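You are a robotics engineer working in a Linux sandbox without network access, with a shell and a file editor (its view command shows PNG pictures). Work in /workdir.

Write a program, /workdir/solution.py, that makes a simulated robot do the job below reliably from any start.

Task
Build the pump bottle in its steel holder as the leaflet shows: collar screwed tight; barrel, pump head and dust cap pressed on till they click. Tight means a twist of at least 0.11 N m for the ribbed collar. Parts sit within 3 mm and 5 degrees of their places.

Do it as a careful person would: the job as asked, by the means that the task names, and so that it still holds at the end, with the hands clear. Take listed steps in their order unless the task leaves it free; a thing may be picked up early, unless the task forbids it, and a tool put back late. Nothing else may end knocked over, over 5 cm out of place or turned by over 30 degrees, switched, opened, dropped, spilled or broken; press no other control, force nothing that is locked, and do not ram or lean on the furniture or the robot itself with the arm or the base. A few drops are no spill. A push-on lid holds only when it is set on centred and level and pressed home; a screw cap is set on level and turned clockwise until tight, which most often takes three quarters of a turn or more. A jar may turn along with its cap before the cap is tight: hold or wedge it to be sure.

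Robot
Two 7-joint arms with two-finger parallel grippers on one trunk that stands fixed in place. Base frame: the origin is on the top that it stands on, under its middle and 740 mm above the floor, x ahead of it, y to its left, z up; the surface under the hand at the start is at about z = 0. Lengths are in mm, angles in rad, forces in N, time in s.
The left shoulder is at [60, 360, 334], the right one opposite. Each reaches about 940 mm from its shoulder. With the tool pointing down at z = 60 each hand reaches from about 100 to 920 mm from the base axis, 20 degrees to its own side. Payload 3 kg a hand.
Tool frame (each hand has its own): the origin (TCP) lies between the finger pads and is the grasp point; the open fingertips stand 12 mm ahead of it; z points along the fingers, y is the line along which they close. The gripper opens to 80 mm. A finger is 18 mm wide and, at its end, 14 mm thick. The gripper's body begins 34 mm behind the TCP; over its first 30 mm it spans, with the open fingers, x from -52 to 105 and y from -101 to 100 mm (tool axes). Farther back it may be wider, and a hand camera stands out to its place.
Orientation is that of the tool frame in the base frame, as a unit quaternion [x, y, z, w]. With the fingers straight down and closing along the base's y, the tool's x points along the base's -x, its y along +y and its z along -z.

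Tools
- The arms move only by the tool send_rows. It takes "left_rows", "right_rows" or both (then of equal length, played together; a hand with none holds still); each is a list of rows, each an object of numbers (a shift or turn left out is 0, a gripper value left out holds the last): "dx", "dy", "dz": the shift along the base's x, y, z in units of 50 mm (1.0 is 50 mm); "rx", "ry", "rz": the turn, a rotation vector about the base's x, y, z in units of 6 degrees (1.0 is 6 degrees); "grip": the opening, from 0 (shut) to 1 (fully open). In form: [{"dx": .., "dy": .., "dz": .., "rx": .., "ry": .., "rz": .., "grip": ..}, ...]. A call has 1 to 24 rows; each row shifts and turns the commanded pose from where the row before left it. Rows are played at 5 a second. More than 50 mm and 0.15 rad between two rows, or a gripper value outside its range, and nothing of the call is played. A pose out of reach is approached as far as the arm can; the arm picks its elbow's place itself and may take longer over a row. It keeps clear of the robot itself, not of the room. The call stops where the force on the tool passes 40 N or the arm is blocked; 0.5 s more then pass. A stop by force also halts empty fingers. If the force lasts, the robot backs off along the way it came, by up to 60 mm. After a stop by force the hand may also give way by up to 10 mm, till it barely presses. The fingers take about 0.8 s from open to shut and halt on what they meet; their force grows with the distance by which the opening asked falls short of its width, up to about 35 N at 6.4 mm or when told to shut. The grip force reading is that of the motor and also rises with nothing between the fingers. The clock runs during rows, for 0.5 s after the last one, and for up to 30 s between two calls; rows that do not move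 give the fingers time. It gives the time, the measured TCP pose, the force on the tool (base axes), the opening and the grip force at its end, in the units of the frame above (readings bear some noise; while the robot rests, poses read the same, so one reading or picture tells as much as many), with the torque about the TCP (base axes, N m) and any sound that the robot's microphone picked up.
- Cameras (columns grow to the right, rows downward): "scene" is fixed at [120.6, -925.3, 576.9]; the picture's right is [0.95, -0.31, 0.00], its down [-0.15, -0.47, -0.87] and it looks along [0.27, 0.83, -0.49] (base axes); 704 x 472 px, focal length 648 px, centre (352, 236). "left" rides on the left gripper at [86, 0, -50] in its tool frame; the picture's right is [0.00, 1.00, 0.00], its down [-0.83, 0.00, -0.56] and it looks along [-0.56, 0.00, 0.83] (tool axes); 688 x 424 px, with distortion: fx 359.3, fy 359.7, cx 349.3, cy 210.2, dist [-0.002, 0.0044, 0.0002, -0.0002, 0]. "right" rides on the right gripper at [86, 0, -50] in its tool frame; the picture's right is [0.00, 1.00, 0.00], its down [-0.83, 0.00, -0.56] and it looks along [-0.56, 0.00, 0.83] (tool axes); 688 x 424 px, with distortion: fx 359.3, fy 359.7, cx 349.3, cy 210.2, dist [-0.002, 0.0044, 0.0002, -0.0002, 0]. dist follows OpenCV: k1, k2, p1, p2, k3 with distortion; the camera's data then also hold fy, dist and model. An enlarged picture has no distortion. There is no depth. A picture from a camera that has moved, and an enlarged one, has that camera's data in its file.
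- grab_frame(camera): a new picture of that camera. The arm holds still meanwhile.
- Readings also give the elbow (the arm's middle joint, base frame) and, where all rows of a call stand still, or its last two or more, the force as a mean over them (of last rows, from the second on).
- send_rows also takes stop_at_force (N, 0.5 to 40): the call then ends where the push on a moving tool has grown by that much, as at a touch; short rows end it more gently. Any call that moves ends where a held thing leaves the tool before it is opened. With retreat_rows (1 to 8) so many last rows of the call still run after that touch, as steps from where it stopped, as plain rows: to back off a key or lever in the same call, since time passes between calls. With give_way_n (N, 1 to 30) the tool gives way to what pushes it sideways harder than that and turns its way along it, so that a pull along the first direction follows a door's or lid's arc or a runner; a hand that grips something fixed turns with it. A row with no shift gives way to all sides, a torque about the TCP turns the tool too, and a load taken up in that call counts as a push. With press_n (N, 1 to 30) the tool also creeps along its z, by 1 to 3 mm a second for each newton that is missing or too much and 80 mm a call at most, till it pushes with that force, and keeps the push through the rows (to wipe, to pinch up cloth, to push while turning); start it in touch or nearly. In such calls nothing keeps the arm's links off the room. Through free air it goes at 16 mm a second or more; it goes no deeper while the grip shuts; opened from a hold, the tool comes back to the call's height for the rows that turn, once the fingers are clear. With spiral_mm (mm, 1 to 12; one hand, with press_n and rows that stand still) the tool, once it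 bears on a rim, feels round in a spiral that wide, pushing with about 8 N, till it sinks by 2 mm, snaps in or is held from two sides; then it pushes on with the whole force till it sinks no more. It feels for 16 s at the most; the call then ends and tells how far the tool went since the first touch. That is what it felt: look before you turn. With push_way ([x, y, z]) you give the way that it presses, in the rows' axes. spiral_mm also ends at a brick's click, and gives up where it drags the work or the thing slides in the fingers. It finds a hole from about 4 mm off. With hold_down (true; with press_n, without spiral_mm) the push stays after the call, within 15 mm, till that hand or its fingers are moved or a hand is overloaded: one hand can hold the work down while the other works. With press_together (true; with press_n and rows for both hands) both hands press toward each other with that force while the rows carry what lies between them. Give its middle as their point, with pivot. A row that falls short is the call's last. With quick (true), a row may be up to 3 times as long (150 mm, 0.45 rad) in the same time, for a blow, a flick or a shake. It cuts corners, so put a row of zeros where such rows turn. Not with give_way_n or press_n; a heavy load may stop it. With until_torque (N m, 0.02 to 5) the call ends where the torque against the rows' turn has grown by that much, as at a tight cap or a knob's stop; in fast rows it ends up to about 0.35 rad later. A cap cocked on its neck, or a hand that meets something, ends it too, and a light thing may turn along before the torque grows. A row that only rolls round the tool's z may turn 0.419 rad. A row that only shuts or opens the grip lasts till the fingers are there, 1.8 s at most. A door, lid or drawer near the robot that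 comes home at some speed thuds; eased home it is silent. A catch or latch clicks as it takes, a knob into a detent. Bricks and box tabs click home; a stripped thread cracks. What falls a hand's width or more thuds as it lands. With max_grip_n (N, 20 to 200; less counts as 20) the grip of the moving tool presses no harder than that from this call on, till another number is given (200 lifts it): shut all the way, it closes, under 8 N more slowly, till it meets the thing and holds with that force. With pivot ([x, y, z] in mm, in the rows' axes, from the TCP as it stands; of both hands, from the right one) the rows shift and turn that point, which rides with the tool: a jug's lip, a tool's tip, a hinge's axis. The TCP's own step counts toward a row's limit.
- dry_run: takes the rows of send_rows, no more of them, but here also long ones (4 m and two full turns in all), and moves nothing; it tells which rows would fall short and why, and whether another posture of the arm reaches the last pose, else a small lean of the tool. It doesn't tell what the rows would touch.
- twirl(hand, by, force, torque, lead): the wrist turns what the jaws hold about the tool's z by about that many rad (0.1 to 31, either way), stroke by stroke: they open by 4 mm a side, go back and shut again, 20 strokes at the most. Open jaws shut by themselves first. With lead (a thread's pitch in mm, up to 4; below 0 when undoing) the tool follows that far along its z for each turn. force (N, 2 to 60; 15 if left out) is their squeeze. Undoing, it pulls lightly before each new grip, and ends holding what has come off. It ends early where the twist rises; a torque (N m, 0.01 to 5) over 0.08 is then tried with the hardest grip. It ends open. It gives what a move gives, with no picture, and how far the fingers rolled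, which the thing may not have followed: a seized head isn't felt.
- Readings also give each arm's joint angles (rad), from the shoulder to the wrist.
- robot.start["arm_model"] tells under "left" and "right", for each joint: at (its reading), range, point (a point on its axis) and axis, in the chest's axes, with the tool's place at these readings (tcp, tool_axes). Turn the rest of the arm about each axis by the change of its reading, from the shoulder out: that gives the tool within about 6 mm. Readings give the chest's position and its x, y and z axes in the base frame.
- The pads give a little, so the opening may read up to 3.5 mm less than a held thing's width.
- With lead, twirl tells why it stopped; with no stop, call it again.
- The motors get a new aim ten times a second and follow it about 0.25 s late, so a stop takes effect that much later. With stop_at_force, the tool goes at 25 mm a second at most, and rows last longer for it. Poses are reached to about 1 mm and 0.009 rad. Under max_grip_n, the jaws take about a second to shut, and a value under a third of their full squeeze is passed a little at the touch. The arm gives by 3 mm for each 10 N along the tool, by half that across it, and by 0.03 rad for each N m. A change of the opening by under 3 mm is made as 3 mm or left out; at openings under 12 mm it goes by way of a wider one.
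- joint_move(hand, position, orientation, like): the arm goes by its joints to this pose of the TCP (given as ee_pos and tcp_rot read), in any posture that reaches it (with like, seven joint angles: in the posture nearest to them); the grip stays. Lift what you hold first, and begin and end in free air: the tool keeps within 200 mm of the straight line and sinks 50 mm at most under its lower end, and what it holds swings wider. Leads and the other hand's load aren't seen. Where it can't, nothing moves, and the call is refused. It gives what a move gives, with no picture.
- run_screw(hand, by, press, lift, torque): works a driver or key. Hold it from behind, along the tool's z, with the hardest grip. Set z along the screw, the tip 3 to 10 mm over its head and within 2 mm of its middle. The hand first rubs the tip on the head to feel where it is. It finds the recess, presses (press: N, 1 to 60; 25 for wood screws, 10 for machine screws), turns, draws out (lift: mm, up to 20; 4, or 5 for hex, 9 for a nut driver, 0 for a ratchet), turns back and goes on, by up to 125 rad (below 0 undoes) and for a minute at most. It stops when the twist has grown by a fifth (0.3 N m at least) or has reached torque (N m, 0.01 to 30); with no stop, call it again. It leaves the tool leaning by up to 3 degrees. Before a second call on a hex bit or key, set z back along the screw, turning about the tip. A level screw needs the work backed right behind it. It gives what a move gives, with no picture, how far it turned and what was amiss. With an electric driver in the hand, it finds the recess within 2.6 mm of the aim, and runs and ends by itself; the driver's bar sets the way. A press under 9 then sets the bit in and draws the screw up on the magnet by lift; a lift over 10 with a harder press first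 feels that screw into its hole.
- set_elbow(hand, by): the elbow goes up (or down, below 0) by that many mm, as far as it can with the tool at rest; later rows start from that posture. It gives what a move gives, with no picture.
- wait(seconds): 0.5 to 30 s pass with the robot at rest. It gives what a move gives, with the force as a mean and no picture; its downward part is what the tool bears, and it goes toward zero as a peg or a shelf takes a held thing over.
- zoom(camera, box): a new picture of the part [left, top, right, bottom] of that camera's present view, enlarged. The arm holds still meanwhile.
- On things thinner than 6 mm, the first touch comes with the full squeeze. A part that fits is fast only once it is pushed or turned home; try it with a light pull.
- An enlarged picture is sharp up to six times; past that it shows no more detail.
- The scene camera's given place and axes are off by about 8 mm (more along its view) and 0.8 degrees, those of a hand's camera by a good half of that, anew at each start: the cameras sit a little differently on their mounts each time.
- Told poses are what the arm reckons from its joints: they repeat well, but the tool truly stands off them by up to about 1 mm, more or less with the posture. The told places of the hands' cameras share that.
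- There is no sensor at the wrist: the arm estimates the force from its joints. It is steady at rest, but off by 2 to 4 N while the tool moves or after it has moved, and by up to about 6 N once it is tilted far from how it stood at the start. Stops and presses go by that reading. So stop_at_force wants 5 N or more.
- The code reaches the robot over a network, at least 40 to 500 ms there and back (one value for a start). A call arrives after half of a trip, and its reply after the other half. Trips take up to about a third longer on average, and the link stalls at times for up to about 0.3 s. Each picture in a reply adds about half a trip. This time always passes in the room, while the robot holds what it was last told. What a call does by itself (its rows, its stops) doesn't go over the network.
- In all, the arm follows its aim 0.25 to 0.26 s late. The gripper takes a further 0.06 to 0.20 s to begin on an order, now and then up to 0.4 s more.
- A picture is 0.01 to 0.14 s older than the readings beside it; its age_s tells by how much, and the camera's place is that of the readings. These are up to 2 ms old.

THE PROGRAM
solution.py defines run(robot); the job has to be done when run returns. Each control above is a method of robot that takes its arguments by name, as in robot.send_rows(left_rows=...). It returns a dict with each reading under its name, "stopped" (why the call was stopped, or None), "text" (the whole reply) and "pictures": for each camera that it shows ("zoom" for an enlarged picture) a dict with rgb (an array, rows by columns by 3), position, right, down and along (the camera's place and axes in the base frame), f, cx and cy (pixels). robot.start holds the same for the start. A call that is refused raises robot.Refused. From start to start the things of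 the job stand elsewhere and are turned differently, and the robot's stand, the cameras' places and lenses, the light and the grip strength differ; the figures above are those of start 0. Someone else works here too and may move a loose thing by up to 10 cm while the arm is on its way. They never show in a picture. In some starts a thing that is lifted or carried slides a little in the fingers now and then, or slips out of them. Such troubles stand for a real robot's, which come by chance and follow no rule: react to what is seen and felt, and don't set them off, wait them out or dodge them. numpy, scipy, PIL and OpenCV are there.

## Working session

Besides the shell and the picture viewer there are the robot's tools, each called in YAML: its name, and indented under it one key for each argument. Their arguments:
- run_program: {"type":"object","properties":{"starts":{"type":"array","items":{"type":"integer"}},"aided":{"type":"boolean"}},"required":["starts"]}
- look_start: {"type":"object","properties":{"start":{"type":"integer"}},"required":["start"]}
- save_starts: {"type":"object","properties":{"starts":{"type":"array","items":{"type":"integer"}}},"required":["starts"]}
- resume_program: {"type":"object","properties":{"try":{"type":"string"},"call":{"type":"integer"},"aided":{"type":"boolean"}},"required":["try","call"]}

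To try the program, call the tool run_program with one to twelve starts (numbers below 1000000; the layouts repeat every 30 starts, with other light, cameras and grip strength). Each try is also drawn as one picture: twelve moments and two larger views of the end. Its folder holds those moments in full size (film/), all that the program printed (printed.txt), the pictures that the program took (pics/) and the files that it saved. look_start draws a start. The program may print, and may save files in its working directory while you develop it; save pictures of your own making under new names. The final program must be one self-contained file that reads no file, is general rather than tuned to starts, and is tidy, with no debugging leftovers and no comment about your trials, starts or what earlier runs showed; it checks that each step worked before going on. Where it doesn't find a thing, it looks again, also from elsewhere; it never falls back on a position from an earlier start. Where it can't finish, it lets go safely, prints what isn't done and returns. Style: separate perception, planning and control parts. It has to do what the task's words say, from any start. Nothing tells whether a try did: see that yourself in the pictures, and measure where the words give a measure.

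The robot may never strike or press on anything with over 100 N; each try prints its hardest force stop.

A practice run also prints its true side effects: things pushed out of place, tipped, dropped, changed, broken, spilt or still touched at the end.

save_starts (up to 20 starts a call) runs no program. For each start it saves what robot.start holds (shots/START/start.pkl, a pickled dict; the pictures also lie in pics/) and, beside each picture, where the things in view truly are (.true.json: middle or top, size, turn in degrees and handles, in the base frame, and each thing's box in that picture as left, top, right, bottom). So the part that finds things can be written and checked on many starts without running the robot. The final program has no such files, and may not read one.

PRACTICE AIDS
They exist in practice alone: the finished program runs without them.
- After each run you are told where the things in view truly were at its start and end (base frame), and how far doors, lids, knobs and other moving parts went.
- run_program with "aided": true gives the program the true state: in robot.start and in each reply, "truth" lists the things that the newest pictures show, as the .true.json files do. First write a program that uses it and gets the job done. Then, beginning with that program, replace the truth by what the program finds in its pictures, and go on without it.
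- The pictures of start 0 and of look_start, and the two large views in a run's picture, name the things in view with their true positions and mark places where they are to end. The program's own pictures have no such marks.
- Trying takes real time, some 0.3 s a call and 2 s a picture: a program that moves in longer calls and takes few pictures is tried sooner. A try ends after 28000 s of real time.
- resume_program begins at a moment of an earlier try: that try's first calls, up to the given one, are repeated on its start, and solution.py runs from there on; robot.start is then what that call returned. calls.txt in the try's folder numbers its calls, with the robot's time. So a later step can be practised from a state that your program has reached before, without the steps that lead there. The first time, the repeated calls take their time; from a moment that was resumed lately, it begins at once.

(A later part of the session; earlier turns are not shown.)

```bash
cd /workdir && cat src/10_perception*
```

```text
# ======================================================================================
# Perception
# ======================================================================================

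EDGE_BINS = 8


@dataclass
class Mount:
    """What is learnt about a hand camera: its error on the mount and its colour cast."""
    shift: np.ndarray = field(default_factory=lambda: np.zeros(3))
    turn: np.ndarray = field(default_factory=lambda: np.zeros(3))
    grey: np.ndarray = field(default_factory=lambda: np.zeros(2))

    def correct(self, centre, axes):
        """The true centre and axes (rows: right, down, along) for the told ones."""
        return centre + self.shift @ axes, Rotation.from_rotvec(self.turn).as_matrix() @ axes


class View:
    """One picture with its camera. `hidden` lists convex bodies that stand in the way."""

    def __init__(self, picture, mount, hidden=(), board=None):
        self.rgb, self.mount, self.hidden = np.asarray(picture["rgb"]), mount, hidden
        self.f, self.middle = picture["f"], np.array([picture["cx"], picture["cy"]])
        if picture.get("dist") is not None:
            cx, cy = self.middle
            lens = np.array([[self.f, 0, cx], [0, picture.get("fy", self.f), cy], [0, 0, 1]])
            plain = np.array([[self.f, 0, cx], [0, self.f, cy], [0, 0, 1]])
            maps = cv2.initUndistortRectifyMap(lens, np.asarray(picture["dist"], float), None,
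                                               plain, self.rgb.shape[1::-1], cv2.CV_32FC1)
            self.rgb = cv2.remap(self.rgb, *maps, cv2.INTER_CUBIC, borderMode=cv2.BORDER_REPLICATE)
        u, _, v = np.linalg.svd([picture["right"], picture["down"], picture["along"]])
        self.told = np.asarray(picture["position"], float), u @ v
        self.board, self._edge_maps = board, {}

    @property
    def camera(self):
        return self.mount.correct(*self.told)

    def project(self, points):
        centre, axes = self.camera
        local = (points - centre) @ axes.T
        return self.f * local[..., :2] / np.maximum(local[..., 2:], 1.0) + self.middle

    def index(self, u, v):
        """Flat pixel numbers; what lies outside falls on the rim, which is never usable."""
        rows, columns = self.rgb.shape[:2]
        return (np.clip(v + 0.5, 0, rows - 1).astype(np.int32) * columns
                + np.clip(u + 0.5, 0, columns - 1).astype(np.int32))

    def sample(self, image, points):
        """The image's values where the points show, and whether they can be seen at all."""
        pixels = self.project(points)
        at = self.index(pixels[..., 0], pixels[..., 1])
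        return image.reshape((-1,) + image.shape[2:])[at], self.usable.ravel()[at]

    def behind(self, points):
        """Where the lines of sight through the points meet the level of the board."""
        centre = self.camera[0]
        return centre + (points - centre) * (centre[2] - BOARD_TOP) / np.maximum(centre[2] - points[..., 2:], 1)

    def scale(self, point):
        """Pixels per mm at a point."""
        centre, axes = self.camera
        return self.f / max((point - centre) @ axes[2], 1.0)

    @cached_property
    def usable(self):
        mask = np.zeros(self.rgb.shape[:2], np.uint8)
        mask[3:-3, 3:-3] = 1
        for corners in self.hidden:
            pixels = np.clip(self.project(corners), -2e4, 2e4).astype(np.int32)
            cv2.fillConvexPoly(mask, cv2.convexHull(pixels), 0)
        return mask.astype(bool)

    @cached_property
    def log(self):
        return cv2.GaussianBlur(np.log(self.rgb.astype(np.float32) + 8), (0, 0), 1.0)

    @cached_property
    def raw_tint(self):
        log = np.log(cv2.GaussianBlur(self.rgb.astype(np.float32), (0, 0), 1.2) + 2)
        return log[..., ::2] - log[..., 1:2]

    @property
    def tint(self):
        return self.raw_tint - self.mount.grey.astype(np.float32)

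    @cached_property
    def edges(self):
        """Thin edges: strength (0 to 1) and direction. Colours are weighed so that what is
        common in the picture, grain and noise, counts least."""
        gx, gy = (cv2.Sobel(self.log, cv2.CV_32F, *d).reshape(-1, 3) for d in ((1, 0), (0, 1)))
        common = np.vstack([gx[::7], gy[::7]])
        common = common[np.abs(common).sum(1) > 1e-5]
        kept = common
        for _ in range(4):
            values, vectors = np.linalg.eigh(kept.T @ kept / len(kept) + 1e-6 * np.eye(3))
            whiten = (vectors / np.sqrt(values)).astype(np.float32)
            kept = common[((common @ whiten) ** 2).sum(1) < 9]
        gx, gy = gx @ whiten, gy @ whiten
        xx, yy, xy = ((a * b).sum(1).reshape(self.rgb.shape[:2])
                      for a, b in ((gx, gx), (gy, gy), (gx, gy)))
        across = 0.5 * np.arctan2(2 * xy, xx - yy)
        size = np.sqrt((xx + yy + np.hypot(xx - yy, 2 * xy)) / 2)
        dx, dy = (np.clip(40 * size * f(across), -3e4, 3e4).astype(np.int16)
                  for f in (np.cos, np.sin))
        thin = cv2.Canny(dx, dy, 100, 140, L2gradient=True) > 0
        return thin * self.usable * size ** 2 / (size ** 2 + 20), across + np.pi / 2

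    def edge_map(self, blur):
        """For each direction, how near each pixel is to an edge, less the clutter around."""
        blur = 2 ** (max(round(2 * np.log2(blur)), 0) / 2)
        if blur not in self._edge_maps:
            strength, direction = self.edges
            maps = []
            for k in range(EDGE_BINS):
                agree = np.cos(direction - k * np.pi / EDGE_BINS) ** 16
                near = cv2.GaussianBlur((strength * agree).astype(np.float32), (0, 0), blur)
                near = np.tanh(near * blur * 3.0)
                maps.append(near - 0.6 * cv2.blur(near, (int(10 * blur) | 1,) * 2))
            self._edge_maps[blur] = np.stack(maps, -1).ravel()
        return self._edge_maps[blur]


class Outline:
    """Points on the rims and flanks of a part, and from which elevations each one shows."""
    ELEVATIONS = np.radians(np.arange(-90, 91, 5))

    def __init__(self, kind, per_rim, step):
        corners = np.array(kind.profile, float)
        rims, rows = [], []
        for r, h in sorted(kind.profile, reverse=True):
            if r > 1.5 * step and all(np.hypot(r - a, h - b) > 0.4 * step for a, b in rims):
                rims.append((r, h))
                n = max(8, int(per_rim * r / kind.radius))
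                rows += [(r, h, a, 2 * np.pi * r / n, 0) for a in np.arange(n) * 2 * np.pi / n]
        for (r, low), (r2, high) in zip(corners, np.roll(corners, -1, 0)):
            if r > 0 and abs(r2 - r) < 0.1 and high - low > 2:
                n = int(np.ceil((high - low) / step / 2))
                rows += [(r, low + (k + 0.5) / n * (high - low), side * np.pi / 2,
                          (high - low) / n, 1) for k in range(n) for side in (-1, 1)]
        r, h, angle, length, flank = np.array(rows).T
        cos, sin, rim = np.cos(angle), np.sin(angle), 1 - flank
        # Weights of: base, axis, toward the camera, sideways and two terms for its nearness.
        self.points = np.array([r ** 0, h, r * cos, r * sin, flank * r ** 2,
                                -flank * sin * r ** 3 / 2], np.float32)
        self.tangents = (np.array([flank, -sin * rim, cos * rim]) * length).astype(np.float32)
        self.shows = np.ones((len(self.ELEVATIONS), len(r)), np.float32)
        solid = np.zeros((400, 400), np.uint8)
        cv2.fillPoly(solid, [np.round(corners * 4).astype(np.int32)], 1)
        solid = cv2.erode(solid, np.ones((3, 3)), borderValue=1)
        solid[0] = 0
        way = np.arange(1.0, 100, 0.7)[:, None]
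        for k, e in enumerate(self.ELEVATIONS):
            column = np.clip(4 * np.hypot(r * cos + way * np.cos(e), r * sin), 0, 399).astype(int)
            row = np.clip(4 * (h + way * np.sin(e)), 0, 399).astype(int)
            self.shows[k, solid[row, column].any(0)] = 0.4 if kind.clear else 0.0
        self.centre_height = kind.height / 2

    def trace(self, view, bases, axes):
        """For each pose and point: pixel, direction of the outline, and visible length."""
        centre, turn = view.camera
        base, axis = (bases - centre) @ turn.T, axes @ turn.T
        sight = -(base + self.centre_height * axis)
        along = (sight * axis).sum(1, keepdims=True)
        off = np.linalg.norm(sight - along * axis, axis=1, keepdims=True)
        toward = (sight - along * axis) / np.maximum(off, 1e-6)
        side, reach = np.cross(axis, toward), np.maximum(off, 45.0)
        frame = np.stack([base, axis, toward, side, toward / reach, side / reach ** 2], -1)
        frame = frame.astype(np.float32).transpose(1, 0, 2)
        (x, y, z), (tx, ty, tz) = frame @ self.points, frame[..., 1:4] @ self.tangents
        z = np.maximum(z, 1)
        x, y = x / z, y / z
        du, dv = tx - x * tz, ty - y * tz
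        shows = self.shows[np.round((np.degrees(np.arctan2(along, off)) + 90) / 5).astype(int)[:, 0]]
        return (view.f * x + view.middle[0], view.f * y + view.middle[1], np.arctan2(dv, du),
                shows * np.hypot(du, dv))


class Finder:
    """Finds the pose at which one kind of part agrees best with a set of views."""

    def __init__(self, kind):
        self.kind = kind
        self.rough, self.fine = Outline(kind, 16, 4.0), Outline(kind, 56, 1.2)

    def colour_match(self, tint):
        """1 where a tint may be this part's, 0 where it is the wood's or another part's."""
        own, wood = np.array(self.kind.tint), np.array(WOOD)
        way = own - wood
        share = (tint - wood) @ way / (way @ way)
        astray = np.abs((tint - wood) @ np.array([way[1], -way[0]])) / np.linalg.norm(way)
        full = 0.4 if self.kind.clear else 0.6
        return (np.clip(2 * share / full - 1, 0, 1)
                * np.clip(2 - astray / (0.04 + 0.15 * np.linalg.norm(way) * np.abs(share)), 0, 1))

    def edge_score(self, views, bases, axes, blur):
        """The share of the visible outline that lies within about `blur` mm of an edge."""
        outline = self.rough if blur > 1.4 else self.fine
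        hit, length, whole = np.zeros((3, len(bases)))
        for view in views:
            u, v, direction, weight = outline.trace(view, bases, axes)
            at = view.index(u, v)
            bins = np.round(direction * (EDGE_BINS / np.pi)).astype(np.int32) % EDGE_BINS
            near = view.edge_map(blur * view.scale(bases.mean(0)))[at * EDGE_BINS + bins]
            whole += weight.sum(1) / len(views)
            weight = weight * view.usable.ravel()[at]
            hit += (near * weight).sum(1)
            length += weight.sum(1)
        return hit / np.maximum(length, whole * min(1.5, 0.4 * len(views)))

    def colour_score(self, views, bases, axes):
        heights = np.linspace(0.12, 0.8, 6)[:, None] * self.kind.height
        points = bases[:, None] + heights * axes[:, None]
        match, count = np.zeros((2, len(bases)))
        for view in views:
            tint, seen = view.sample(view.raw_tint, points)
            worth = seen
            if self.kind.tint == GREY and view.board is not None:
                worth = seen * np.where(view.board.outside(view.behind(points)) < -3, 1.0, 0.2)
            match += (self.colour_match(tint - view.mount.grey) * worth).sum(1)
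            count += seen.sum(1)
        return match / np.maximum(count, 3)

    def score(self, views, bases, axes, blur):
        return (self.edge_score(views, bases, axes, blur)
                * (0.3 + 0.7 * self.colour_score(views, bases, axes)))

    def refine(self, views, start, shifts, turns=(), finest=0.25, score=None):
        """Climbs from `start`. `shifts` (mm) and `turns` (changes of the axis) are the
        freedoms, each as long as its expected error."""
        score = score or self.edge_score
        half = self.kind.height / 2
        moves = np.array([np.r_[s, 0, 0, 0] for s in shifts] + [np.r_[0, 0, 0, t] for t in turns])
        sizes = np.linalg.norm(moves * np.repeat([1, max(half, self.kind.radius)], 3), axis=1)
        moves, spread = moves / sizes[:, None], sizes
        pose, random = np.r_[start.middle, start.axis], np.random.default_rng(0)
        count = 60 * len(moves)
        while True:
            blur = max(0.45 * spread.max(), finest)
            trial = pose + (random.normal(size=(count, len(moves))) * spread) @ moves
            trial[0] = pose
            trial[:, 3:] = unit(trial[:, 3:])
            values = score(views, trial[:, :3] - half * trial[:, 3:], trial[:, 3:], blur)
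            best = np.argsort(-values)[:len(moves) + 1]
            close = best[np.abs(trial[best, :3] - trial[best[0], :3]).max(1) < 1.5 * blur]
            pose = trial[close].mean(0)
            pose[3:] = unit(pose[3:])
            if spread.max() < 0.6 * finest:
                return Thing(self.kind, pose[:3] - half * pose[3:], pose[3:], float(values[best[0]]))
            spread = np.minimum(spread, 0.72 * spread.max())

    def slide(self, views, start, error):
        """Refines the place of a part whose height and axis are known."""
        return self.refine(views, start, (error * X, error * Y))

    def tumble(self, views, start, error, lean, **options):
        """Refines all of the pose."""
        first = square_to(start.axis)
        return self.refine(views, start, error * np.eye(3),
                           (lean * first, lean * np.cross(start.axis, first)), **options)

    def search(self, views, spots, axes, levels):
        """The likeliest poses with the part resting on any of the spots along any of the axes.
        `levels` gives the lowest and the highest ground under a part at each place."""
        kind, found = self.kind, []

        def resting(views, bases, axes, blur):
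            low, high = levels(bases + kind.height / 2 * axes, kind.radius)
            lowest = bases[:, 2] - kind.depth(axes)
            astray = np.maximum(np.maximum(low - lowest, lowest - high) - 1.5, 0)
            return self.score(views, bases, axes, blur) * np.exp(-(astray / 4) ** 2)

        for axis in axes:
            bases = spots + kind.depth(axis) * UP - kind.height / 2 * axis * (1, 1, 0)
            values = self.score(views, bases, np.tile(axis, (len(bases), 1)), 2.2)
            for _ in range(3):
                k = values.argmax()
                found.append(Thing(kind, bases[k], axis, values[k]))
                values[np.linalg.norm(bases - bases[k], axis=1) < 25] = -1
        distinct = []
        for thing in sorted(found, key=lambda thing: -thing.score):
            if thing.score > 0 and all(np.linalg.norm(thing.middle - other.middle) > 15
                                       or thing.axis @ other.axis < 0.7 for other in distinct):
                distinct.append(thing)
        return [self.tumble(views, thing, 3.0, 0.2, finest=0.9, score=resting)
                for thing in distinct[:3 if len(axes) == 1 else 6]]


def match_features(views):
    """Pairs of views, with the rays (in camera axes) of the features that both show."""
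    sift, features = cv2.SIFT_create(contrastThreshold=0.02, enable_precise_upscale=True), []
    for view in views:
        points, codes = sift.detectAndCompute(cv2.cvtColor(view.rgb, cv2.COLOR_RGB2GRAY),
                                              view.usable.astype(np.uint8))
        pixels = np.array([p.pt for p in points]).reshape(-1, 2)
        features.append((np.c_[(pixels - view.middle) / view.f, np.ones(len(pixels))], codes))
    pairs = []
    for i, j in combinations(range(len(views)), 2):
        if min(len(features[i][0]), len(features[j][0])) < 2:
            continue
        good = [(a.queryIdx, a.trainIdx)
                for a, b in cv2.BFMatcher().knnMatch(features[i][1], features[j][1], k=2)
                if a.distance < 0.75 * b.distance]
        if len(good) > 4:
            first, second = np.array(good).T
            pairs.append((views[i], views[j], features[i][0][first], features[j][0][second]))
    return pairs


def triangulate(view_a, view_b, rays_a, rays_b):
    """Where matched rays come nearest to each other, and by how much they miss (mm)."""
    (centre_a, axes_a), (centre_b, axes_b) = view_a.camera, view_b.camera
    a, b, between = unit(rays_a @ axes_a), unit(rays_b @ axes_b), centre_b - centre_a
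    normal = np.cross(a, b)
    area = np.maximum(np.linalg.norm(normal, axis=1), 1e-6)
    depth = (np.cross(between, b) * normal).sum(1) / area ** 2
    return centre_a + a * depth[:, None], normal @ between / area


def calibrate(mount, views):
    """Learns the camera's error on its mount by making matched rays meet, and returns the
    points where they do."""
    def sound(pairs, limit):
        kept = []
        for a, b, rays_a, rays_b in pairs:
            points, miss = triangulate(a, b, rays_a, rays_b)
            good = ((np.abs(miss) < limit) & (points[:, 2] > -30) & (points[:, 2] < 290)
                    & (np.abs(points[:, :2] - (450, -150)) < (400, 600)).all(1))
            if good.sum() > 4:
                kept.append((a, b, rays_a[good], rays_b[good]))
        return kept

    def misses(x):
        mount.shift, mount.turn = x[:3], x[3:] / 400
        return np.concatenate([triangulate(*pair)[1] for pair in pairs] + [x / 10])

    pairs, x = match_features(views), np.r_[mount.shift, 400 * mount.turn]
    for limit in (18.0, 2.5):
        pairs = sound(pairs, limit)
        x = least_squares(misses, x, loss="cauchy", f_scale=limit / 6).x
        misses(x)
    return np.vstack([np.zeros((0, 3))] + [triangulate(*pair)[0] for pair in sound(pairs, 1.5)])


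def calibrate_on(mount, views, finder, thing):
    """Learns the camera's error on its mount from an upright part on the board, which all the
    views must show at one place. Returns that part."""
    def misses(x):
        mount.shift, mount.turn = x[:3], x[3:6] / 400
        result = [(x[:6] - first) / 3]
        for view, sighting, weights in sightings:
            centre, axes = view.camera
            result.append(weights @ (axes @ (np.r_[x[6:], BOARD_TOP] - centre) - sighting))
        return np.concatenate(result)

    first = np.r_[mount.shift, 400 * mount.turn]
    for error in (5.0, 1.5):
        sightings = []
        for view in views:
            centre, axes = view.camera
            ray, scale = unit(thing.base - centre), view.scale(thing.base)
            frame = np.array([square_to(ray), np.cross(ray, square_to(ray)), ray])
            seen = finder.refine([view], thing, error * frame * [[1], [1], [1.5]], finest=0.2)
            distance = np.linalg.norm(seen.base - centre)
            noise = 0.1 + distance / 1000 + np.array([0.15, 0.15, distance / 120]) / scale
            if seen.score > 0.15 and view.sample(view.rgb, thing.skin())[1].mean() > 0.8:
                sightings.append((view, axes @ (seen.base - centre), frame @ axes.T / noise[:, None]))
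        x = least_squares(misses, np.r_[mount.shift, 400 * mount.turn, thing.base[:2]], loss="soft_l1").x
        misses(x)
        thing = Thing(thing.kind, np.r_[x[6:], BOARD_TOP])
    return finder.slide(views[-3:], thing, 0.5)


@dataclass
class Board:
    """The wooden board; `length` is the direction of its long side."""
    middle: np.ndarray
    length: np.ndarray
    half: np.ndarray

    def outside(self, points):
        """Level distance beyond the board's edge (below 0 on the board)."""
        offset = (points - self.middle)[..., :2]
        local = np.abs(np.stack([offset @ self.length[:2], offset @ np.cross(UP, self.length)[:2]], -1))
        return (local - self.half).max(-1)

    def levels(self, points, reach, holder=None):
        """The lowest and the highest ground within `reach` of each point."""
        beyond = self.outside(points)
        low, high = (np.where(beyond < limit, BOARD_TOP, 0.0) for limit in (-reach, reach))
        if holder is not None:
            near = np.linalg.norm((points - holder.base)[..., :2], axis=-1) < HOLDER.radius + reach
            high = np.where(near, holder.base[2] + HOLDER.height, high)
        return low, high


@dataclass
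class Leaflet:
    """The leaning leaflet: the middle of its lower edge, the normal of its face, its size."""
    foot: np.ndarray
    normal: np.ndarray
    half_width: float
    height: float = 270.0

    def distance(self, points):
        offset = points - self.foot
        aside = np.abs(offset @ unit(np.cross(UP, self.normal))) - self.half_width
        return np.maximum(np.maximum(offset @ self.normal, aside), points[..., 2] - self.height)


def table_grid(step):
    """Points that cover the part of the table within the arms' reach, at the board's height."""
    x, y = np.meshgrid(np.arange(70, 760, step), np.arange(-760, 440, step), indexing="ij")
    return np.stack([x, y, np.full(x.shape, BOARD_TOP)], -1)


def learn_grey(view):
    """The colour cast of a camera, from a view that mostly shows the grey table."""
    tint, seen = view.sample(view.raw_tint, table_grid(6.0))
    tint = tint[seen]
    grey = np.median(tint, 0)
    for reach in (0.15, 0.08, 0.05, 0.03):
        cool = tint[np.linalg.norm(tint - grey, axis=1) < reach]
        grey = np.median(cool, 0) if len(cool) else grey
    return grey


def learn_grey_from_wood(views):
    """The colour cast of a camera, from views that mostly show the board."""
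    grid = table_grid(4.0)
    grid = grid[views[0].board.outside(grid) < -5]
    samples = [view.sample(view.raw_tint, grid) for view in views]
    return np.median(np.vstack([tint[seen] for tint, seen in samples]), 0) - WOOD


def find_board(views, step=2.0):
    grid = table_grid(step)
    votes, count = np.zeros((2,) + grid.shape[:2])
    for view in views:
        tint, seen = view.sample(view.tint, grid)
        votes += seen & (np.linalg.norm(tint - WOOD, axis=-1) < 0.09)
        count += seen
    wood = cv2.morphologyEx((votes > 0.6 * count).astype(np.uint8), cv2.MORPH_OPEN, np.ones((7, 7)))
    found, labels, stats, _ = cv2.connectedComponentsWithStats(wood)
    if found < 2 or stats[1:, cv2.CC_STAT_AREA].max() * step ** 2 < 200 ** 2:
        return None
    points = grid[labels == 1 + stats[1:, cv2.CC_STAT_AREA].argmax()][:, :2]
    middle, size, angle = cv2.minAreaRect(points.astype(np.float32))
    length = heading(angle if size[0] > size[1] else angle + 90)
    return Board(np.r_[middle, BOARD_TOP], length * np.sign(length[1] + 1e-9),
                 np.array([max(size), min(size)]) / 2 + step / 2)


def find_leaflet(points, board):
    """Fits a leaning plane to the raised feature points beside the board."""
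    points = points[(points[:, 2] > 15) & (board.outside(points) > 0)]
    if len(points) < 30:
        return None
    a, b, c = points[np.random.default_rng(0).integers(len(points), size=(3, 300))]
    normals = unit(np.cross(b - a, c - a))
    on = np.abs(points @ normals.T - (a * normals).sum(1)) < 3
    leaning = (np.abs(normals[:, 2]) > 0.2) & (np.abs(normals[:, 2]) < 0.85)
    face = points[on[:, (on.sum(0) * leaning).argmax()]]
    if len(face) < 25 or not leaning.any():
        return None
    middle = face.mean(0)
    normal = np.linalg.svd(face - middle, full_matrices=False)[2][2]
    normal = normal * np.sign(normal[2])
    across = unit(np.cross(UP, normal))
    slope = np.cross(normal, across)
    low, high = np.percentile((face - middle) @ across, (0.3, 99.7))
    foot = middle + across * (low + high) / 2 - slope * middle[2] / slope[2]
    return Leaflet(foot, normal, (high - low) / 2 + 55)


def occupied_spots(views, board, leaflet, holder=None):
    """Spots on the table, the board or the holder over which the views show something else."""
    grid = table_grid(4.0).reshape(-1, 3)
    grid[:, 2] = board.levels(grid, 0.0, holder)[1]
    if leaflet is not None:
        grid = grid[leaflet.distance(grid + 12 * UP) > 0]
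    probes = grid + 8 * UP
    odd, count = np.zeros((2, len(grid)))
    for view in views:
        edge = board.outside(view.behind(probes))
        tint, seen = view.sample(view.tint, probes)
        busy, _ = view.sample(cv2.blur(view.edges[0].astype(np.float32), (25, 25)), probes)
        wood, grey = (np.linalg.norm(tint - t, axis=1) < 0.045 for t in (WOOD, (0, 0)))
        odd += seen & np.where(edge < -4, ~wood, np.where(edge < 4, ~wood & ~grey,
                                                          ~grey | (busy > 0.02)))
        count += seen
    return grid[(odd > 0.6 * count) & (count >= min(2, len(views)))]


def overlap(a, b):
    """Whether two poses claim the same room."""
    return any(one.distance(other.at(np.linspace(0.15, 0.85, 8)[:, None] * other.kind.height)).min()
               < 0.3 * other.kind.footing for one, other in ((a, b), (b, a)))


def find_candidates(finder, views, spots, levels, known, least_colour):
    """The poses that a part may have on the spots, clear of the known parts, the likeliest first."""
    kind, axes = finder.kind, [[UP]]
    for thing in known:
        spots = spots[thing.distance(spots + 8 * UP) > 0]
    if len(spots):
        spots = spots[finder.colour_score(views, spots, np.tile(0.4 * UP, (len(spots), 1))) > least_colour]
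    if kind in STEPS:
        axes += [[-UP], [heading(angle) for angle in range(0, 360, 20)]]
    found = [thing for group in axes if len(spots) for thing in finder.search(views, spots, group, levels)]
    found = [thing for thing in found
             if thing.score > 0.06 and not any(overlap(thing, other) for other in known)]
    return sorted(found, key=lambda thing: -thing.score * (1.25 if thing.lean < 10 else 1.0))
```

```bash
cd /workdir && cat src/20_planning*
```

```text
# ======================================================================================
# Planning
# ======================================================================================

CAMERA_PLACE = np.array([86.0, 0.0, -50.0])
CAMERA_AXES = np.array([[0.0, 1.0, 0.0], [-0.8274, 0.0, -0.5615], [-0.5615, 0.0, 0.8274]])
FULL_OPENING = 80.0
FINGERTIP = 12.0
HOLDING_OPENING = 64.0      # of the hand that comes to hold the barrel
STROKE = 24.0               # degrees by which the collar is turned at a time while it is held


@dataclass
class Pose:
    """A pose of a hand. Tilt 0 points the fingers straight down and 90 levels them, camera on
    top; roll then leans the hand over one finger; yaw turns the whole about the vertical."""
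    position: np.ndarray
    yaw: float
    tilt: float = 0.0
    roll: float = 0.0

    @cached_property
    def axes(self):
        turn = Rotation.from_euler("ZXY", (self.yaw, self.roll, self.tilt), degrees=True)
        return turn.as_matrix() * (-1, 1, -1)

    @classmethod
    def of(cls, position, axes):
        yaw, roll, tilt = Rotation.from_matrix(axes * (-1, 1, -1)).as_euler("ZXY", degrees=True)
        return cls(np.asarray(position, float), yaw, tilt, roll)

    @classmethod
    def looking_at(cls, point, yaw, tilt, distance):
        pose = cls(point, yaw, tilt)
        return pose.moved(-pose.axes @ (distance * CAMERA_AXES[2] + CAMERA_PLACE))

    def place(self, local):
        return self.position + local @ self.axes.T

    def moved(self, shift):
        return replace(self, position=self.position + shift)

    def at_height(self, z):
        return self.moved((z - self.position[2]) * UP)

    def turned(self, angle):
        return replace(self, yaw=self.yaw + angle)

    def toward(self, other, step, angle):
        """Even steps of at most `step` mm and `angle` degrees that end at the other pose."""
        shift = other.position - self.position
        angles = np.array([self.yaw, self.tilt, self.roll])
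        turn = np.array([other.yaw, other.tilt, other.roll]) - angles
        count = int(max(np.linalg.norm(shift) / step, np.linalg.norm(turn) / angle) + 0.999) or 1
        return [Pose(self.position + s * shift, *(angles + s * turn))
                for s in np.arange(1, count + 1) / count]


class Load(Thing):
    """A held part, in the axes of the tool."""

    @classmethod
    def of(cls, thing, pose):
        return cls(thing.kind, (thing.base - pose.position) @ pose.axes, thing.axis @ pose.axes)

    def thing(self, pose):
        return Thing(self.kind, pose.place(self.base), pose.axes @ self.axis)

    def carrier(self, base, yaw, lean=0.0):
        """The hand's pose that brings the part's base to a point, leaning by the given angle."""
        pose = Pose(base, yaw, lean + np.degrees(np.arctan2(self.axis[0], -self.axis[2])))
        return pose.moved(-pose.axes @ self.base)


def box_skin(x, y, z, step):
    """Points on the faces of a box."""
    grid = np.stack(np.meshgrid(*(np.linspace(a, b, int(np.ceil(abs(b - a) / step)) + 1)
                                  for a, b in (x, y, z))), -1).reshape(-1, 3)
    return grid[((grid == grid.min(0)) | (grid == grid.max(0))).any(1)]


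def with_margin(points, margin):
    return np.c_[points, np.full(len(points), margin)]


class Hand:
    """The gripper's shape: points in tool axes, each with the room (mm) it wants around it."""
    BODY = np.vstack([
        with_margin(box_skin((-19, 19), (-102, 102), (-45, -34), 9), 2),     # palm
        with_margin(box_skin((-26, 26), (-102, 102), (-104, -45), 11), 3),
        with_margin(box_skin((-53, -26), (-17, 17), (-80, -43), 9), 2),      # plug
        with_margin(box_skin((73, 96), (-22, 22), (-70, -50), 9), 2),        # camera
        with_margin(box_skin((80, 108), (-22, 22), (-85, -62), 9), 2),
        with_margin(box_skin((26, 80), (-10, 10), (-98, -72), 11), 3),
        with_margin(box_skin((-44, 44), (-100, 90), (-155, -106), 16), 6),   # flange
        with_margin(box_skin((-42, 42), (-42, 42), (-290, -155), 22), 12)])
    PAD = box_skin((-10, 10), (0, 14), (-6, FINGERTIP), 5)
    SHANK = np.vstack([box_skin((-10.5, 10.5), (5, 20), (-18, -6), 7),
                       box_skin((-10.5, 10.5), (8, 28), (-34, -18), 7)])

    @classmethod
    def skin(cls, opening):
        finger = np.vstack([cls.PAD, cls.SHANK]) + opening / 2 * Y
        return np.vstack([with_margin(np.vstack([finger, finger * (1, -1, 1)]), 0), cls.BODY])

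    @classmethod
    def finger_hulls(cls, opening):
        return [(part + opening / 2 * Y) * (1.1, side, 1.1)
                for part in (cls.PAD, cls.SHANK) for side in (-1, 1)]


class Chain:
    """The joints of one arm."""

    def __init__(self, model, chest, chest_axes):
        self.home, self.limits = np.array(model["at"]), np.array(model["range"])
        self.points = chest + np.array(model["point"]) @ chest_axes
        self.axes = unit(np.array(model["axis"]) @ chest_axes)
        self.tcp = chest + np.array(model["tcp"]) @ chest_axes
        self.tool = (np.array(model["tool_axes"]) @ chest_axes).T
        self.shoulder = self.points[0]

    def forward(self, angles):
        """For many postures: the tool's place and axes, and each joint's point and axis."""
        turn, shift = np.tile(np.eye(3), (len(angles), 1, 1)), np.zeros((len(angles), 3))
        points, axes = [], []
        for point, axis, angle in zip(self.points, self.axes, (angles - self.home).T):
            points.append(turn @ point + shift)
            axes.append(turn @ axis)
            turn = turn @ Rotation.from_rotvec(angle[:, None] * axis).as_matrix()
            shift = points[-1] - turn @ point
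        return turn @ self.tcp + shift, turn @ self.tool, np.stack(points, 1), np.stack(axes, 1)

    def seeds(self, poses):
        """Plain postures, elbow up, that are turned toward the poses."""
        angles = np.tile(self.home, (len(poses), 1))
        angles[:, 1:6] = 0.2, 0.0, 2.1, 0.0, 0.9
        tcp, tool, _, axes = self.forward(angles[:1])
        for row, pose in zip(angles, poses):
            swing = wrap(bearing(pose.place(-200 * UP) - self.shoulder) - bearing(tcp[0] - self.shoulder))
            roll = pose.yaw - swing - Pose.of(tcp[0], tool[0]).yaw
            row[0] += np.radians(swing) * np.sign(axes[0, 0, 2])
            row[6] += np.radians(roll) * np.sign(axes[0, 6, 2])
        middle = self.limits[6].mean()
        angles[:, 6] = middle + np.radians(wrap(np.degrees(angles[:, 6] - middle)))
        return angles

    def solve(self, poses, angles=None, spare=0.12):
        """Postures for the poses, `spare` rad clear of the joints' ends, and which ones exist."""
        low, high = self.limits[:, 0] + spare, self.limits[:, 1] - spare
        high[3], low[3] = self.limits[3, 1] - 0.04, 0.5
        angles = np.clip(self.seeds(poses) if angles is None else angles, low, high)
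        places, turns = np.array([p.position for p in poses]), np.array([p.axes for p in poses])
        free = np.ones(angles.shape)
        for _ in range(40):
            tcp, tool, points, axes = self.forward(angles)
            error = np.c_[(places - tcp) / 300,
                          Rotation.from_matrix(turns @ tool.transpose(0, 2, 1)).as_rotvec()]
            done = np.abs(error).max(1) < 2e-3
            if done.all():
                break
            slopes = np.concatenate([np.cross(axes, tcp[:, None] - points) / 300, axes], -1)
            free[:] = 1
            for _ in range(2):
                used = slopes * free[..., None]
                gram = used.transpose(0, 2, 1) @ used + 2e-3 * np.eye(6)
                step = (used @ np.linalg.solve(gram, error[..., None]))[..., 0]
                free *= ~(((angles <= low) & (step < 0)) | ((angles >= high) & (step > 0)))
            step /= np.maximum(np.abs(step).max(1, keepdims=True) / 0.35, 1)
            angles = np.clip(angles + step, low, high)
        return angles, done

    def skin(self, angles):
        """Balls (middle and radius) that cover forearm and wrist in each posture."""
        _, _, points, axes = self.forward(angles)
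        elbow, wrist, across = points[:, 3], points[:, 5], axes[:, 5]
        balls = [(elbow + s * (wrist - elbow), 70 if s < 0.6 else 60) for s in (0.2, 0.4, 0.6, 0.8, 1)]
        balls += [(wrist + s * (elbow - wrist) + 85 * across, 50) for s in (0, 0.15, 0.3)]
        return np.stack([with_margin(*ball) for ball in balls], 1)


@dataclass
class World:
    """What is known about the table, and how much room it leaves."""
    columns: list                                   # the robot's feet and trunk: (top, radius)
    board: Board = None
    leaflet: Leaflet = None
    things: dict = field(default_factory=dict)      # by kind
    built: list = field(default_factory=list)       # the kinds that are in place

    def seated(self, kind, loose=False):
        """Where a part belongs; `loose`: where it stands before it is pressed or screwed."""
        holder = self.things[HOLDER].base
        below = self.things[([HOLDER] + self.built)[min(STEPS.index(kind), len(self.built))]].base
        return Thing(kind, np.r_[below[:2], holder[2] + kind.seat + loose * kind.rest])

    @property
    def stack(self):
        return [self.things[kind] for kind in [HOLDER] + self.built]

    def headroom(self, skin):
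        """The least height of a skin's points over the table and the board."""
        beside = self.board.outside(skin[..., :3])
        over = np.hypot(np.maximum(beside, 0), np.maximum(skin[..., 2] - BOARD_TOP, 0))
        over += np.minimum(np.maximum(beside, skin[..., 2] - BOARD_TOP), 0)
        return (np.minimum(over, skin[..., 2]) - skin[..., 3]).min(-1)

    def room(self, skin, without=()):
        """The least distance from a skin's points to what stands on the table."""
        points, gaps = skin[..., :3], []
        for top, radius in self.columns:
            aside = np.linalg.norm(points[..., :2] - top[:2], axis=-1) - radius
            gaps.append(np.maximum(aside, points[..., 2] - top[2]))
        if self.leaflet is not None:
            gaps.append(self.leaflet.distance(points) - 2)
        low, high = points.reshape(-1, 3).min(0) - 160, points.reshape(-1, 3).max(0) + 160
        gaps += [thing.distance(points) for kind, thing in self.things.items()
                 if kind not in without and ((thing.base > low) & (thing.base < high)).all()]
        return (np.min(gaps, 0) - skin[..., 3]).min(-1)


def posed(skin, poses):
    return np.stack([np.c_[pose.place(skin[:, :3]), skin[:, 3]] for pose in poses])


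@dataclass
class Grasp:
    pose: Pose
    opening: float
    merit: float


class Planner:
    """Chooses poses and paths for one arm that are within its reach and clear of the world."""

    def __init__(self, world, chain):
        self.world, self.chain = world, chain

    def reachable(self, poses):
        """Which poses the arm can take with its wrist and forearm clear."""
        if not poses:
            return np.zeros(0, bool)
        angles, found = self.chain.solve(poses)
        links = self.chain.skin(angles)
        return found & (self.world.room(links) > 0) & (self.world.headroom(links) > 0)

    def routes(self, start, goal, opening, load=None):
        """Ways to a goal: up, across at the lowest free height and down; the hand turning the
        shorter way round first."""
        skin, without = Hand.skin(opening), ()
        if load is not None:
            skin = np.vstack([skin, with_margin(load.skin(), 0)])
            without = (load.kind,)
        turn = wrap(goal.yaw - start.yaw)
        for turn in (turn, turn - np.copysign(360, turn)):
            end, found = replace(goal, yaw=start.yaw + turn), 0
            for z in np.arange(min(start.position[2], goal.position[2]), 520, 20):
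                a, b = (pose.at_height(max(z, pose.position[2])) for pose in (start, end))
                swept = posed(skin, [a] + a.toward(b, 20, 10))
                if (self.world.headroom(swept).min() > 20
                        and self.world.room(swept, without).min() > 14):
                    if found % 5 == 0:
                        yield [a, b, end]
                    found += 1
                    if found > 5:
                        break

    def viewpoints(self, point, start, opening, earlier=(), subject=()):
        """Poses from which the camera sees a point well, from another side than `earlier` ones."""
        poses = [Pose.looking_at(point, start.yaw + turn, tilt, distance)
                 for turn in range(-180, 180, 30) for tilt in (0, -15, 20, 35)
                 for distance in (175, 225, 290, 370)]
        cost = np.array([np.linalg.norm(pose.position - start.position) / 8
                         + np.linalg.norm(pose.position - point) / 4
                         + abs(pose.yaw - start.yaw) / 6 + abs(pose.tilt) / 2 for pose in poses])
        sights = np.array([pose.place(CAMERA_PLACE) - point for pose in poses])
        for pose in earlier:
            cost += 4 * np.maximum(42 - angle_between(sights, pose.place(CAMERA_PLACE) - point), 0)
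        rays = point + unit(sights)[:, None] * np.arange(20, 170, 12)[:, None]
        for kind, thing in self.world.things.items():
            if kind not in subject:
                cost += 6 * np.clip(15 - thing.distance(rays).min(1), 0, 25)
        order = np.argsort(cost)
        skin = Hand.skin(opening)
        for k in order[self.reachable([poses[k] for k in order])]:
            swept = posed(skin, [poses[k]])
            if self.world.room(swept)[0] > 18 and self.world.headroom(swept)[0] > 50:
                yield poses[k]

    def clearance(self, pose, opening, thing):
        """The room that a hand has on its way straight down to a part that it is to hold."""
        swept = posed(Hand.skin(opening), [pose.moved(rise * UP) for rise in (0, 10, 24, 45, 80)])
        if self.world.headroom(swept[0]) < 1.8 or thing.distance(swept[:3, :, :3]).min() < 1.8:
            return -1.0
        return self.world.room(swept, (thing.kind,)).min()

    def rate(self, poses, thing):
        """The grasps that are possible at the poses, with as wide an opening as there is room for."""
        grasps = []
        for pose, within in zip(poses, self.reachable(poses)):
            for play in (7.0, 4.5, 2.5) if within else ():
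                opening = thing.kind.girth + 2 * play
                room = self.clearance(pose, opening, thing)
                if room > min(play, 4.0) - 1.5:
                    grasps.append(Grasp(pose, opening, min(room, 12.0) + 2 * play))
                    break
        return grasps

    def top_grasps(self, thing, start, shunned=None):
        """Grasps straight from above for an upright part, the best first. Given a `shunned` yaw,
        only those that close across it."""
        yaws = [yaw for yaw in start.yaw + np.arange(-180, 180, 10)
                if shunned is None or abs((yaw - shunned) % 180 - 90) < 16]
        grasps = self.rate([Pose(thing.at(thing.kind.hold), yaw) for yaw in yaws], thing)
        return sorted(grasps, key=lambda g: abs(g.pose.yaw - start.yaw) / 40 - g.merit)

    def slanted_grasps(self, thing, start):
        """Grasps for a part that leans, lies or stands out of the way, each with the lean that
        the part has in that hand's upright plane."""
        kind = thing.kind
        if 8 < thing.lean < 172:
            sides = [(bearing(thing.axis), thing.lean), (bearing(thing.axis) + 180, -thing.lean)]
        else:
            sides = [(start.yaw + turn, sign * 180 * (thing.lean > 90))
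                     for turn in range(-180, 180, 20) for sign in ((1, -1) if thing.lean > 90 else (1,))]
        step, rolls = (5 if len(sides) == 2 else 10), (0,)
        if abs(thing.lean - 90) < 8:
            rolls = (0, -10, 10, -18, 18)
        poses, leans = [], {}
        for (yaw, lean), tilt, roll in product(sides, range(-40, 61, step), rolls):
            pose = Pose(thing.at(kind.waist), yaw, tilt, roll)
            for back in (0, 2, 4, 6, 8, 10):
                drawn = pose.moved(-back * pose.axes[:, 2])
                skin = posed(Hand.skin(kind.girth + 9), [drawn])
                if self.world.headroom(skin)[0] > 2.5 and thing.distance(skin[0, :, :3]).min() > 2.5:
                    poses.append(drawn)
                    leans[id(drawn)] = lean
                    break
        return [(grasp, leans[id(grasp.pose)]) for grasp in self.rate(poses, thing)]

    def free_spots(self, kind, near):
        """Places on the board where a part may be put down, the best first."""
        world = self.world
        spots = table_grid(20.0).reshape(-1, 3)
        spots = spots[world.board.outside(spots) < -kind.radius - 20]
        room = world.room(with_margin(spots + 10 * UP, kind.radius)[:, None], (kind,))
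        reach = np.linalg.norm((spots - self.chain.shoulder)[:, :2], axis=1)
        holder = np.linalg.norm(spots - world.things[HOLDER].base, axis=1)
        merit = (np.minimum(room, 60) + np.minimum(holder, 140) / 3 - np.linalg.norm(spots - near, axis=1) / 30
                 - np.maximum(np.abs(reach - 550) - 130, 0))
        chosen = []
        for k in np.argsort(-merit):
            if room[k] > 18 and all(level_distance(spots[k], spot) > 45 for spot in chosen):
                chosen.append(spots[k])
        return chosen[:8]

    def landings(self, load, spots, start, lean=0.0):
        """Poses that put a held part down on one of the spots with the given lean."""
        kind = load.kind
        for spot in spots:
            poses = []
            for turn in sorted(range(-180, 180, 20), key=abs):
                pose = load.carrier(spot, start.yaw + turn, lean)
                thing = load.thing(pose)
                lowest = thing.base[2] - kind.depth(thing.axis)
                poses.append(pose.moved(np.r_[(spot - thing.middle)[:2], spot[2] - lowest]))
            for pose, within in zip(poses, self.reachable(poses)):
                if within and self.clearance(pose, kind.girth + 12, load.thing(pose)) > 8:
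                    yield pose

    def transfers(self, thing, start, spots, righting=True):
        """Ways to bring a part to a free spot, as a grasp and the lean to put it down with.
        With `righting` it is stood up; one that is upside down is laid on its side first."""
        kind, options = thing.kind, []
        slack = 0.5 * np.degrees(np.arctan2(kind.footing, kind.height / 2))
        for grasp, lean in self.slanted_grasps(thing, start):
            load = Load.of(thing, grasp.pose)
            goal = np.copysign(90, lean) * (abs(lean) > 135) if righting else lean
            for left in np.arange(0, slack + 0.1, 4.0) * np.sign(lean):
                pose = load.carrier(np.zeros(3), 0.0, goal + left)
                floor = -kind.depth(load.thing(pose).axis)
                skin = posed(Hand.skin(kind.girth + 12), [pose])[0]
                if (skin[:, 2] - skin[:, 3]).min() - floor > 2.5 and abs(pose.tilt) < 66:
                    cost = (abs(left) + max(abs(pose.tilt), abs(grasp.pose.tilt)) / 5
                            + abs(grasp.pose.roll) / 2 - grasp.merit)
                    options.append((cost, grasp, load, goal + left))
                    break
        for _, grasp, load, lean in sorted(options, key=lambda option: option[0])[:12]:
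            if next(self.landings(load, spots, grasp.pose, lean), None) is not None:
                yield grasp, lean

    def can_right(self, thing, spots):
        return next(self.transfers(thing, Pose(thing.base, 0.0), spots), None) is not None

    def bottle_yaws(self, load, goal, start):
        """The yaws at which the hand has room to bring its load onto the bottle, nearest first."""
        poses = [load.carrier(goal, start.yaw + turn) for turn in sorted(range(-180, 180, 30), key=abs)]
        rooms = self.world.room(posed(Hand.skin(load.kind.girth + 14), poses),
                                [load.kind, HOLDER] + self.world.built)
        return [pose.yaw for pose, good in zip(poses, self.reachable(poses) & (rooms > 6)) if good]

    def postures(self, way):
        """Postures, plain and twisted, that can follow a way: for each the room that it leaves
        and its angles at both ends."""
        world, limits = self.world, self.chain.limits
        spread = np.array([0.9, 0.7, 1.2, 0.5, 2.7, 1.5, 3.0])
        angles = self.chain.seeds(way[:1]) + spread * np.random.default_rng(0).uniform(-1, 1, (40, 7))
        angles = np.vstack([self.chain.seeds(way[:1]), angles])
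        merit, first = np.full(len(angles), 20.0), None
        for pose in way:
            before = angles
            angles, found = self.chain.solve([pose] * len(angles), angles)
            if first is None:
                first = angles
            else:
                found &= np.abs(angles - before).max(1) < 0.7
            links = self.chain.skin(angles)
            spare = np.minimum(angles - limits[:, 0], limits[:, 1] - angles) + 0.15 * np.eye(7)[3]
            gap = np.minimum(world.room(links), world.headroom(links) + 5)
            merit = np.minimum(merit, np.where(found, np.minimum(gap, 60 * spare.min(1)), -1))
            merit, first, angles = (values[merit > 2] for values in (merit, first, angles))
            if not len(merit):
                return []
        merit -= 8 * np.abs(angles[:, 2]) + np.abs(angles[:, 4])
        distinct = []
        for k in np.argsort(-merit):
            if all(np.abs(first[k] - first[other]).max() > 0.3 for other in distinct):
                distinct.append(k)
        return [(merit[k], first[k], angles[k]) for k in distinct]

    def side_holds(self):
        """Ways out from the grasps round the barrel, each with the room that it leaves."""
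        world = self.world
        for yaw, (tilt, height) in product(range(-180, 180, 15), ((-70, 57), (88, 45))):
            outward = heading(yaw) * np.sign(tilt)
            pose = Pose(world.things[BARREL].at(height) + 6 * outward, yaw, tilt)
            back = pose.moved(10 * outward + 25 * UP)
            way = [pose] + [back.moved(rise * UP) for rise in (0, 70, 140, 210, 280)]
            swept = posed(Hand.skin(HOLDING_OPENING), way)
            room = world.room(swept, world.built + [COLLAR]).min()
            if room > 4 and world.headroom(swept).min() > 2:
                yield way, room


def choose_carriers(planners, thing, spots):
    """Which arms can bring a part to a free spot, and whether upright; the best way first."""
    for righting in (True, False):
        options = []
        for side, planner in planners.items():
            for grasp, _ in islice(planner.transfers(thing, Pose(thing.base, 0.0), spots, righting), 1):
                awkward = abs(grasp.pose.tilt) / 3 * (thing.lean < 45) + abs(grasp.pose.roll) / 3
                options.append((awkward + 3 * (side != "left") - grasp.merit, side))
        yield from ((side, righting) for _, side in sorted(options))


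@dataclass
class Stance:
    """How one arm comes to the bottle: a way from the grasp outward, and its posture out there."""
    side: str
    way: list
    posture: np.ndarray
    merit: float
    hand: np.ndarray
    links: np.ndarray


def gap_between(balls, others):
    distance = np.linalg.norm(balls[:, None, :3] - others[None, :, :3], axis=-1)
    return (distance - balls[:, None, 3] - others[None, :, 3]).min()


def plan_tightening(planners):
    """Pairs of stances in which one arm holds the barrel while the other turns the collar by
    a stroke, the roomiest first."""
    def stances(side, way, room, hand, checked):
        chain = planners[side].chain
        return [Stance(side, way, far, merit + min(room, 15), hand, chain.skin(near[None])[0])
                for merit, near, far in planners[side].postures(checked)]

    world, holds, turns = planners["left"].world, [], []
    for way, room in planners["left"].side_holds():
        hand = posed(Hand.skin(HOLDING_OPENING), way[:1])[0]
        holds.append((cKDTree(hand[:, :3]), [stances(side, way, room, hand, way) for side in planners]))
    for yaw in np.arange(-180, 180, 15) + STROKE / 2:
        pose = Pose(world.things[COLLAR].at(COLLAR.hold + 3), yaw)
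        way = [pose, pose.moved(100 * UP), pose.moved(200 * UP)]
        swept = [pose.turned(-STROKE * s) for s in (1, 0.5, 0)]
        hand = posed(Hand.skin(COLLAR.girth + 14)[::2], swept).reshape(-1, 4)
        room = world.room(hand, world.built + [COLLAR])
        if room > 4:
            turns.append((hand, [stances(side, way, room, hand, [swept[0]] + way) for side in planners]))
    plans = []
    for (tree, holders), (hand, turners) in product(holds, turns):
        gap = (tree.query(hand[:, :3], distance_upper_bound=40)[0] - hand[:, 3]).min() - 3
        for k in range(2) if gap > 3 else ():
            options = []
            for holder, turner in product(holders[k], turners[1 - k][:3]):
                arms = min(gap_between(holder.links, turner.links), gap_between(holder.links, hand[::3]),
                           gap_between(turner.links, holder.hand[::5]))
                merit = holder.merit + turner.merit + min(gap, 10) / 2 + min(arms, 30) / 3
                if arms > 10:
                    options.append((merit + 3 * (turner.side == "left"), holder, turner))
            plans += sorted(options, key=lambda option: -option[0])[:1]
    return [plan[1:] for plan in sorted(plans, key=lambda plan: -plan[0])]
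```

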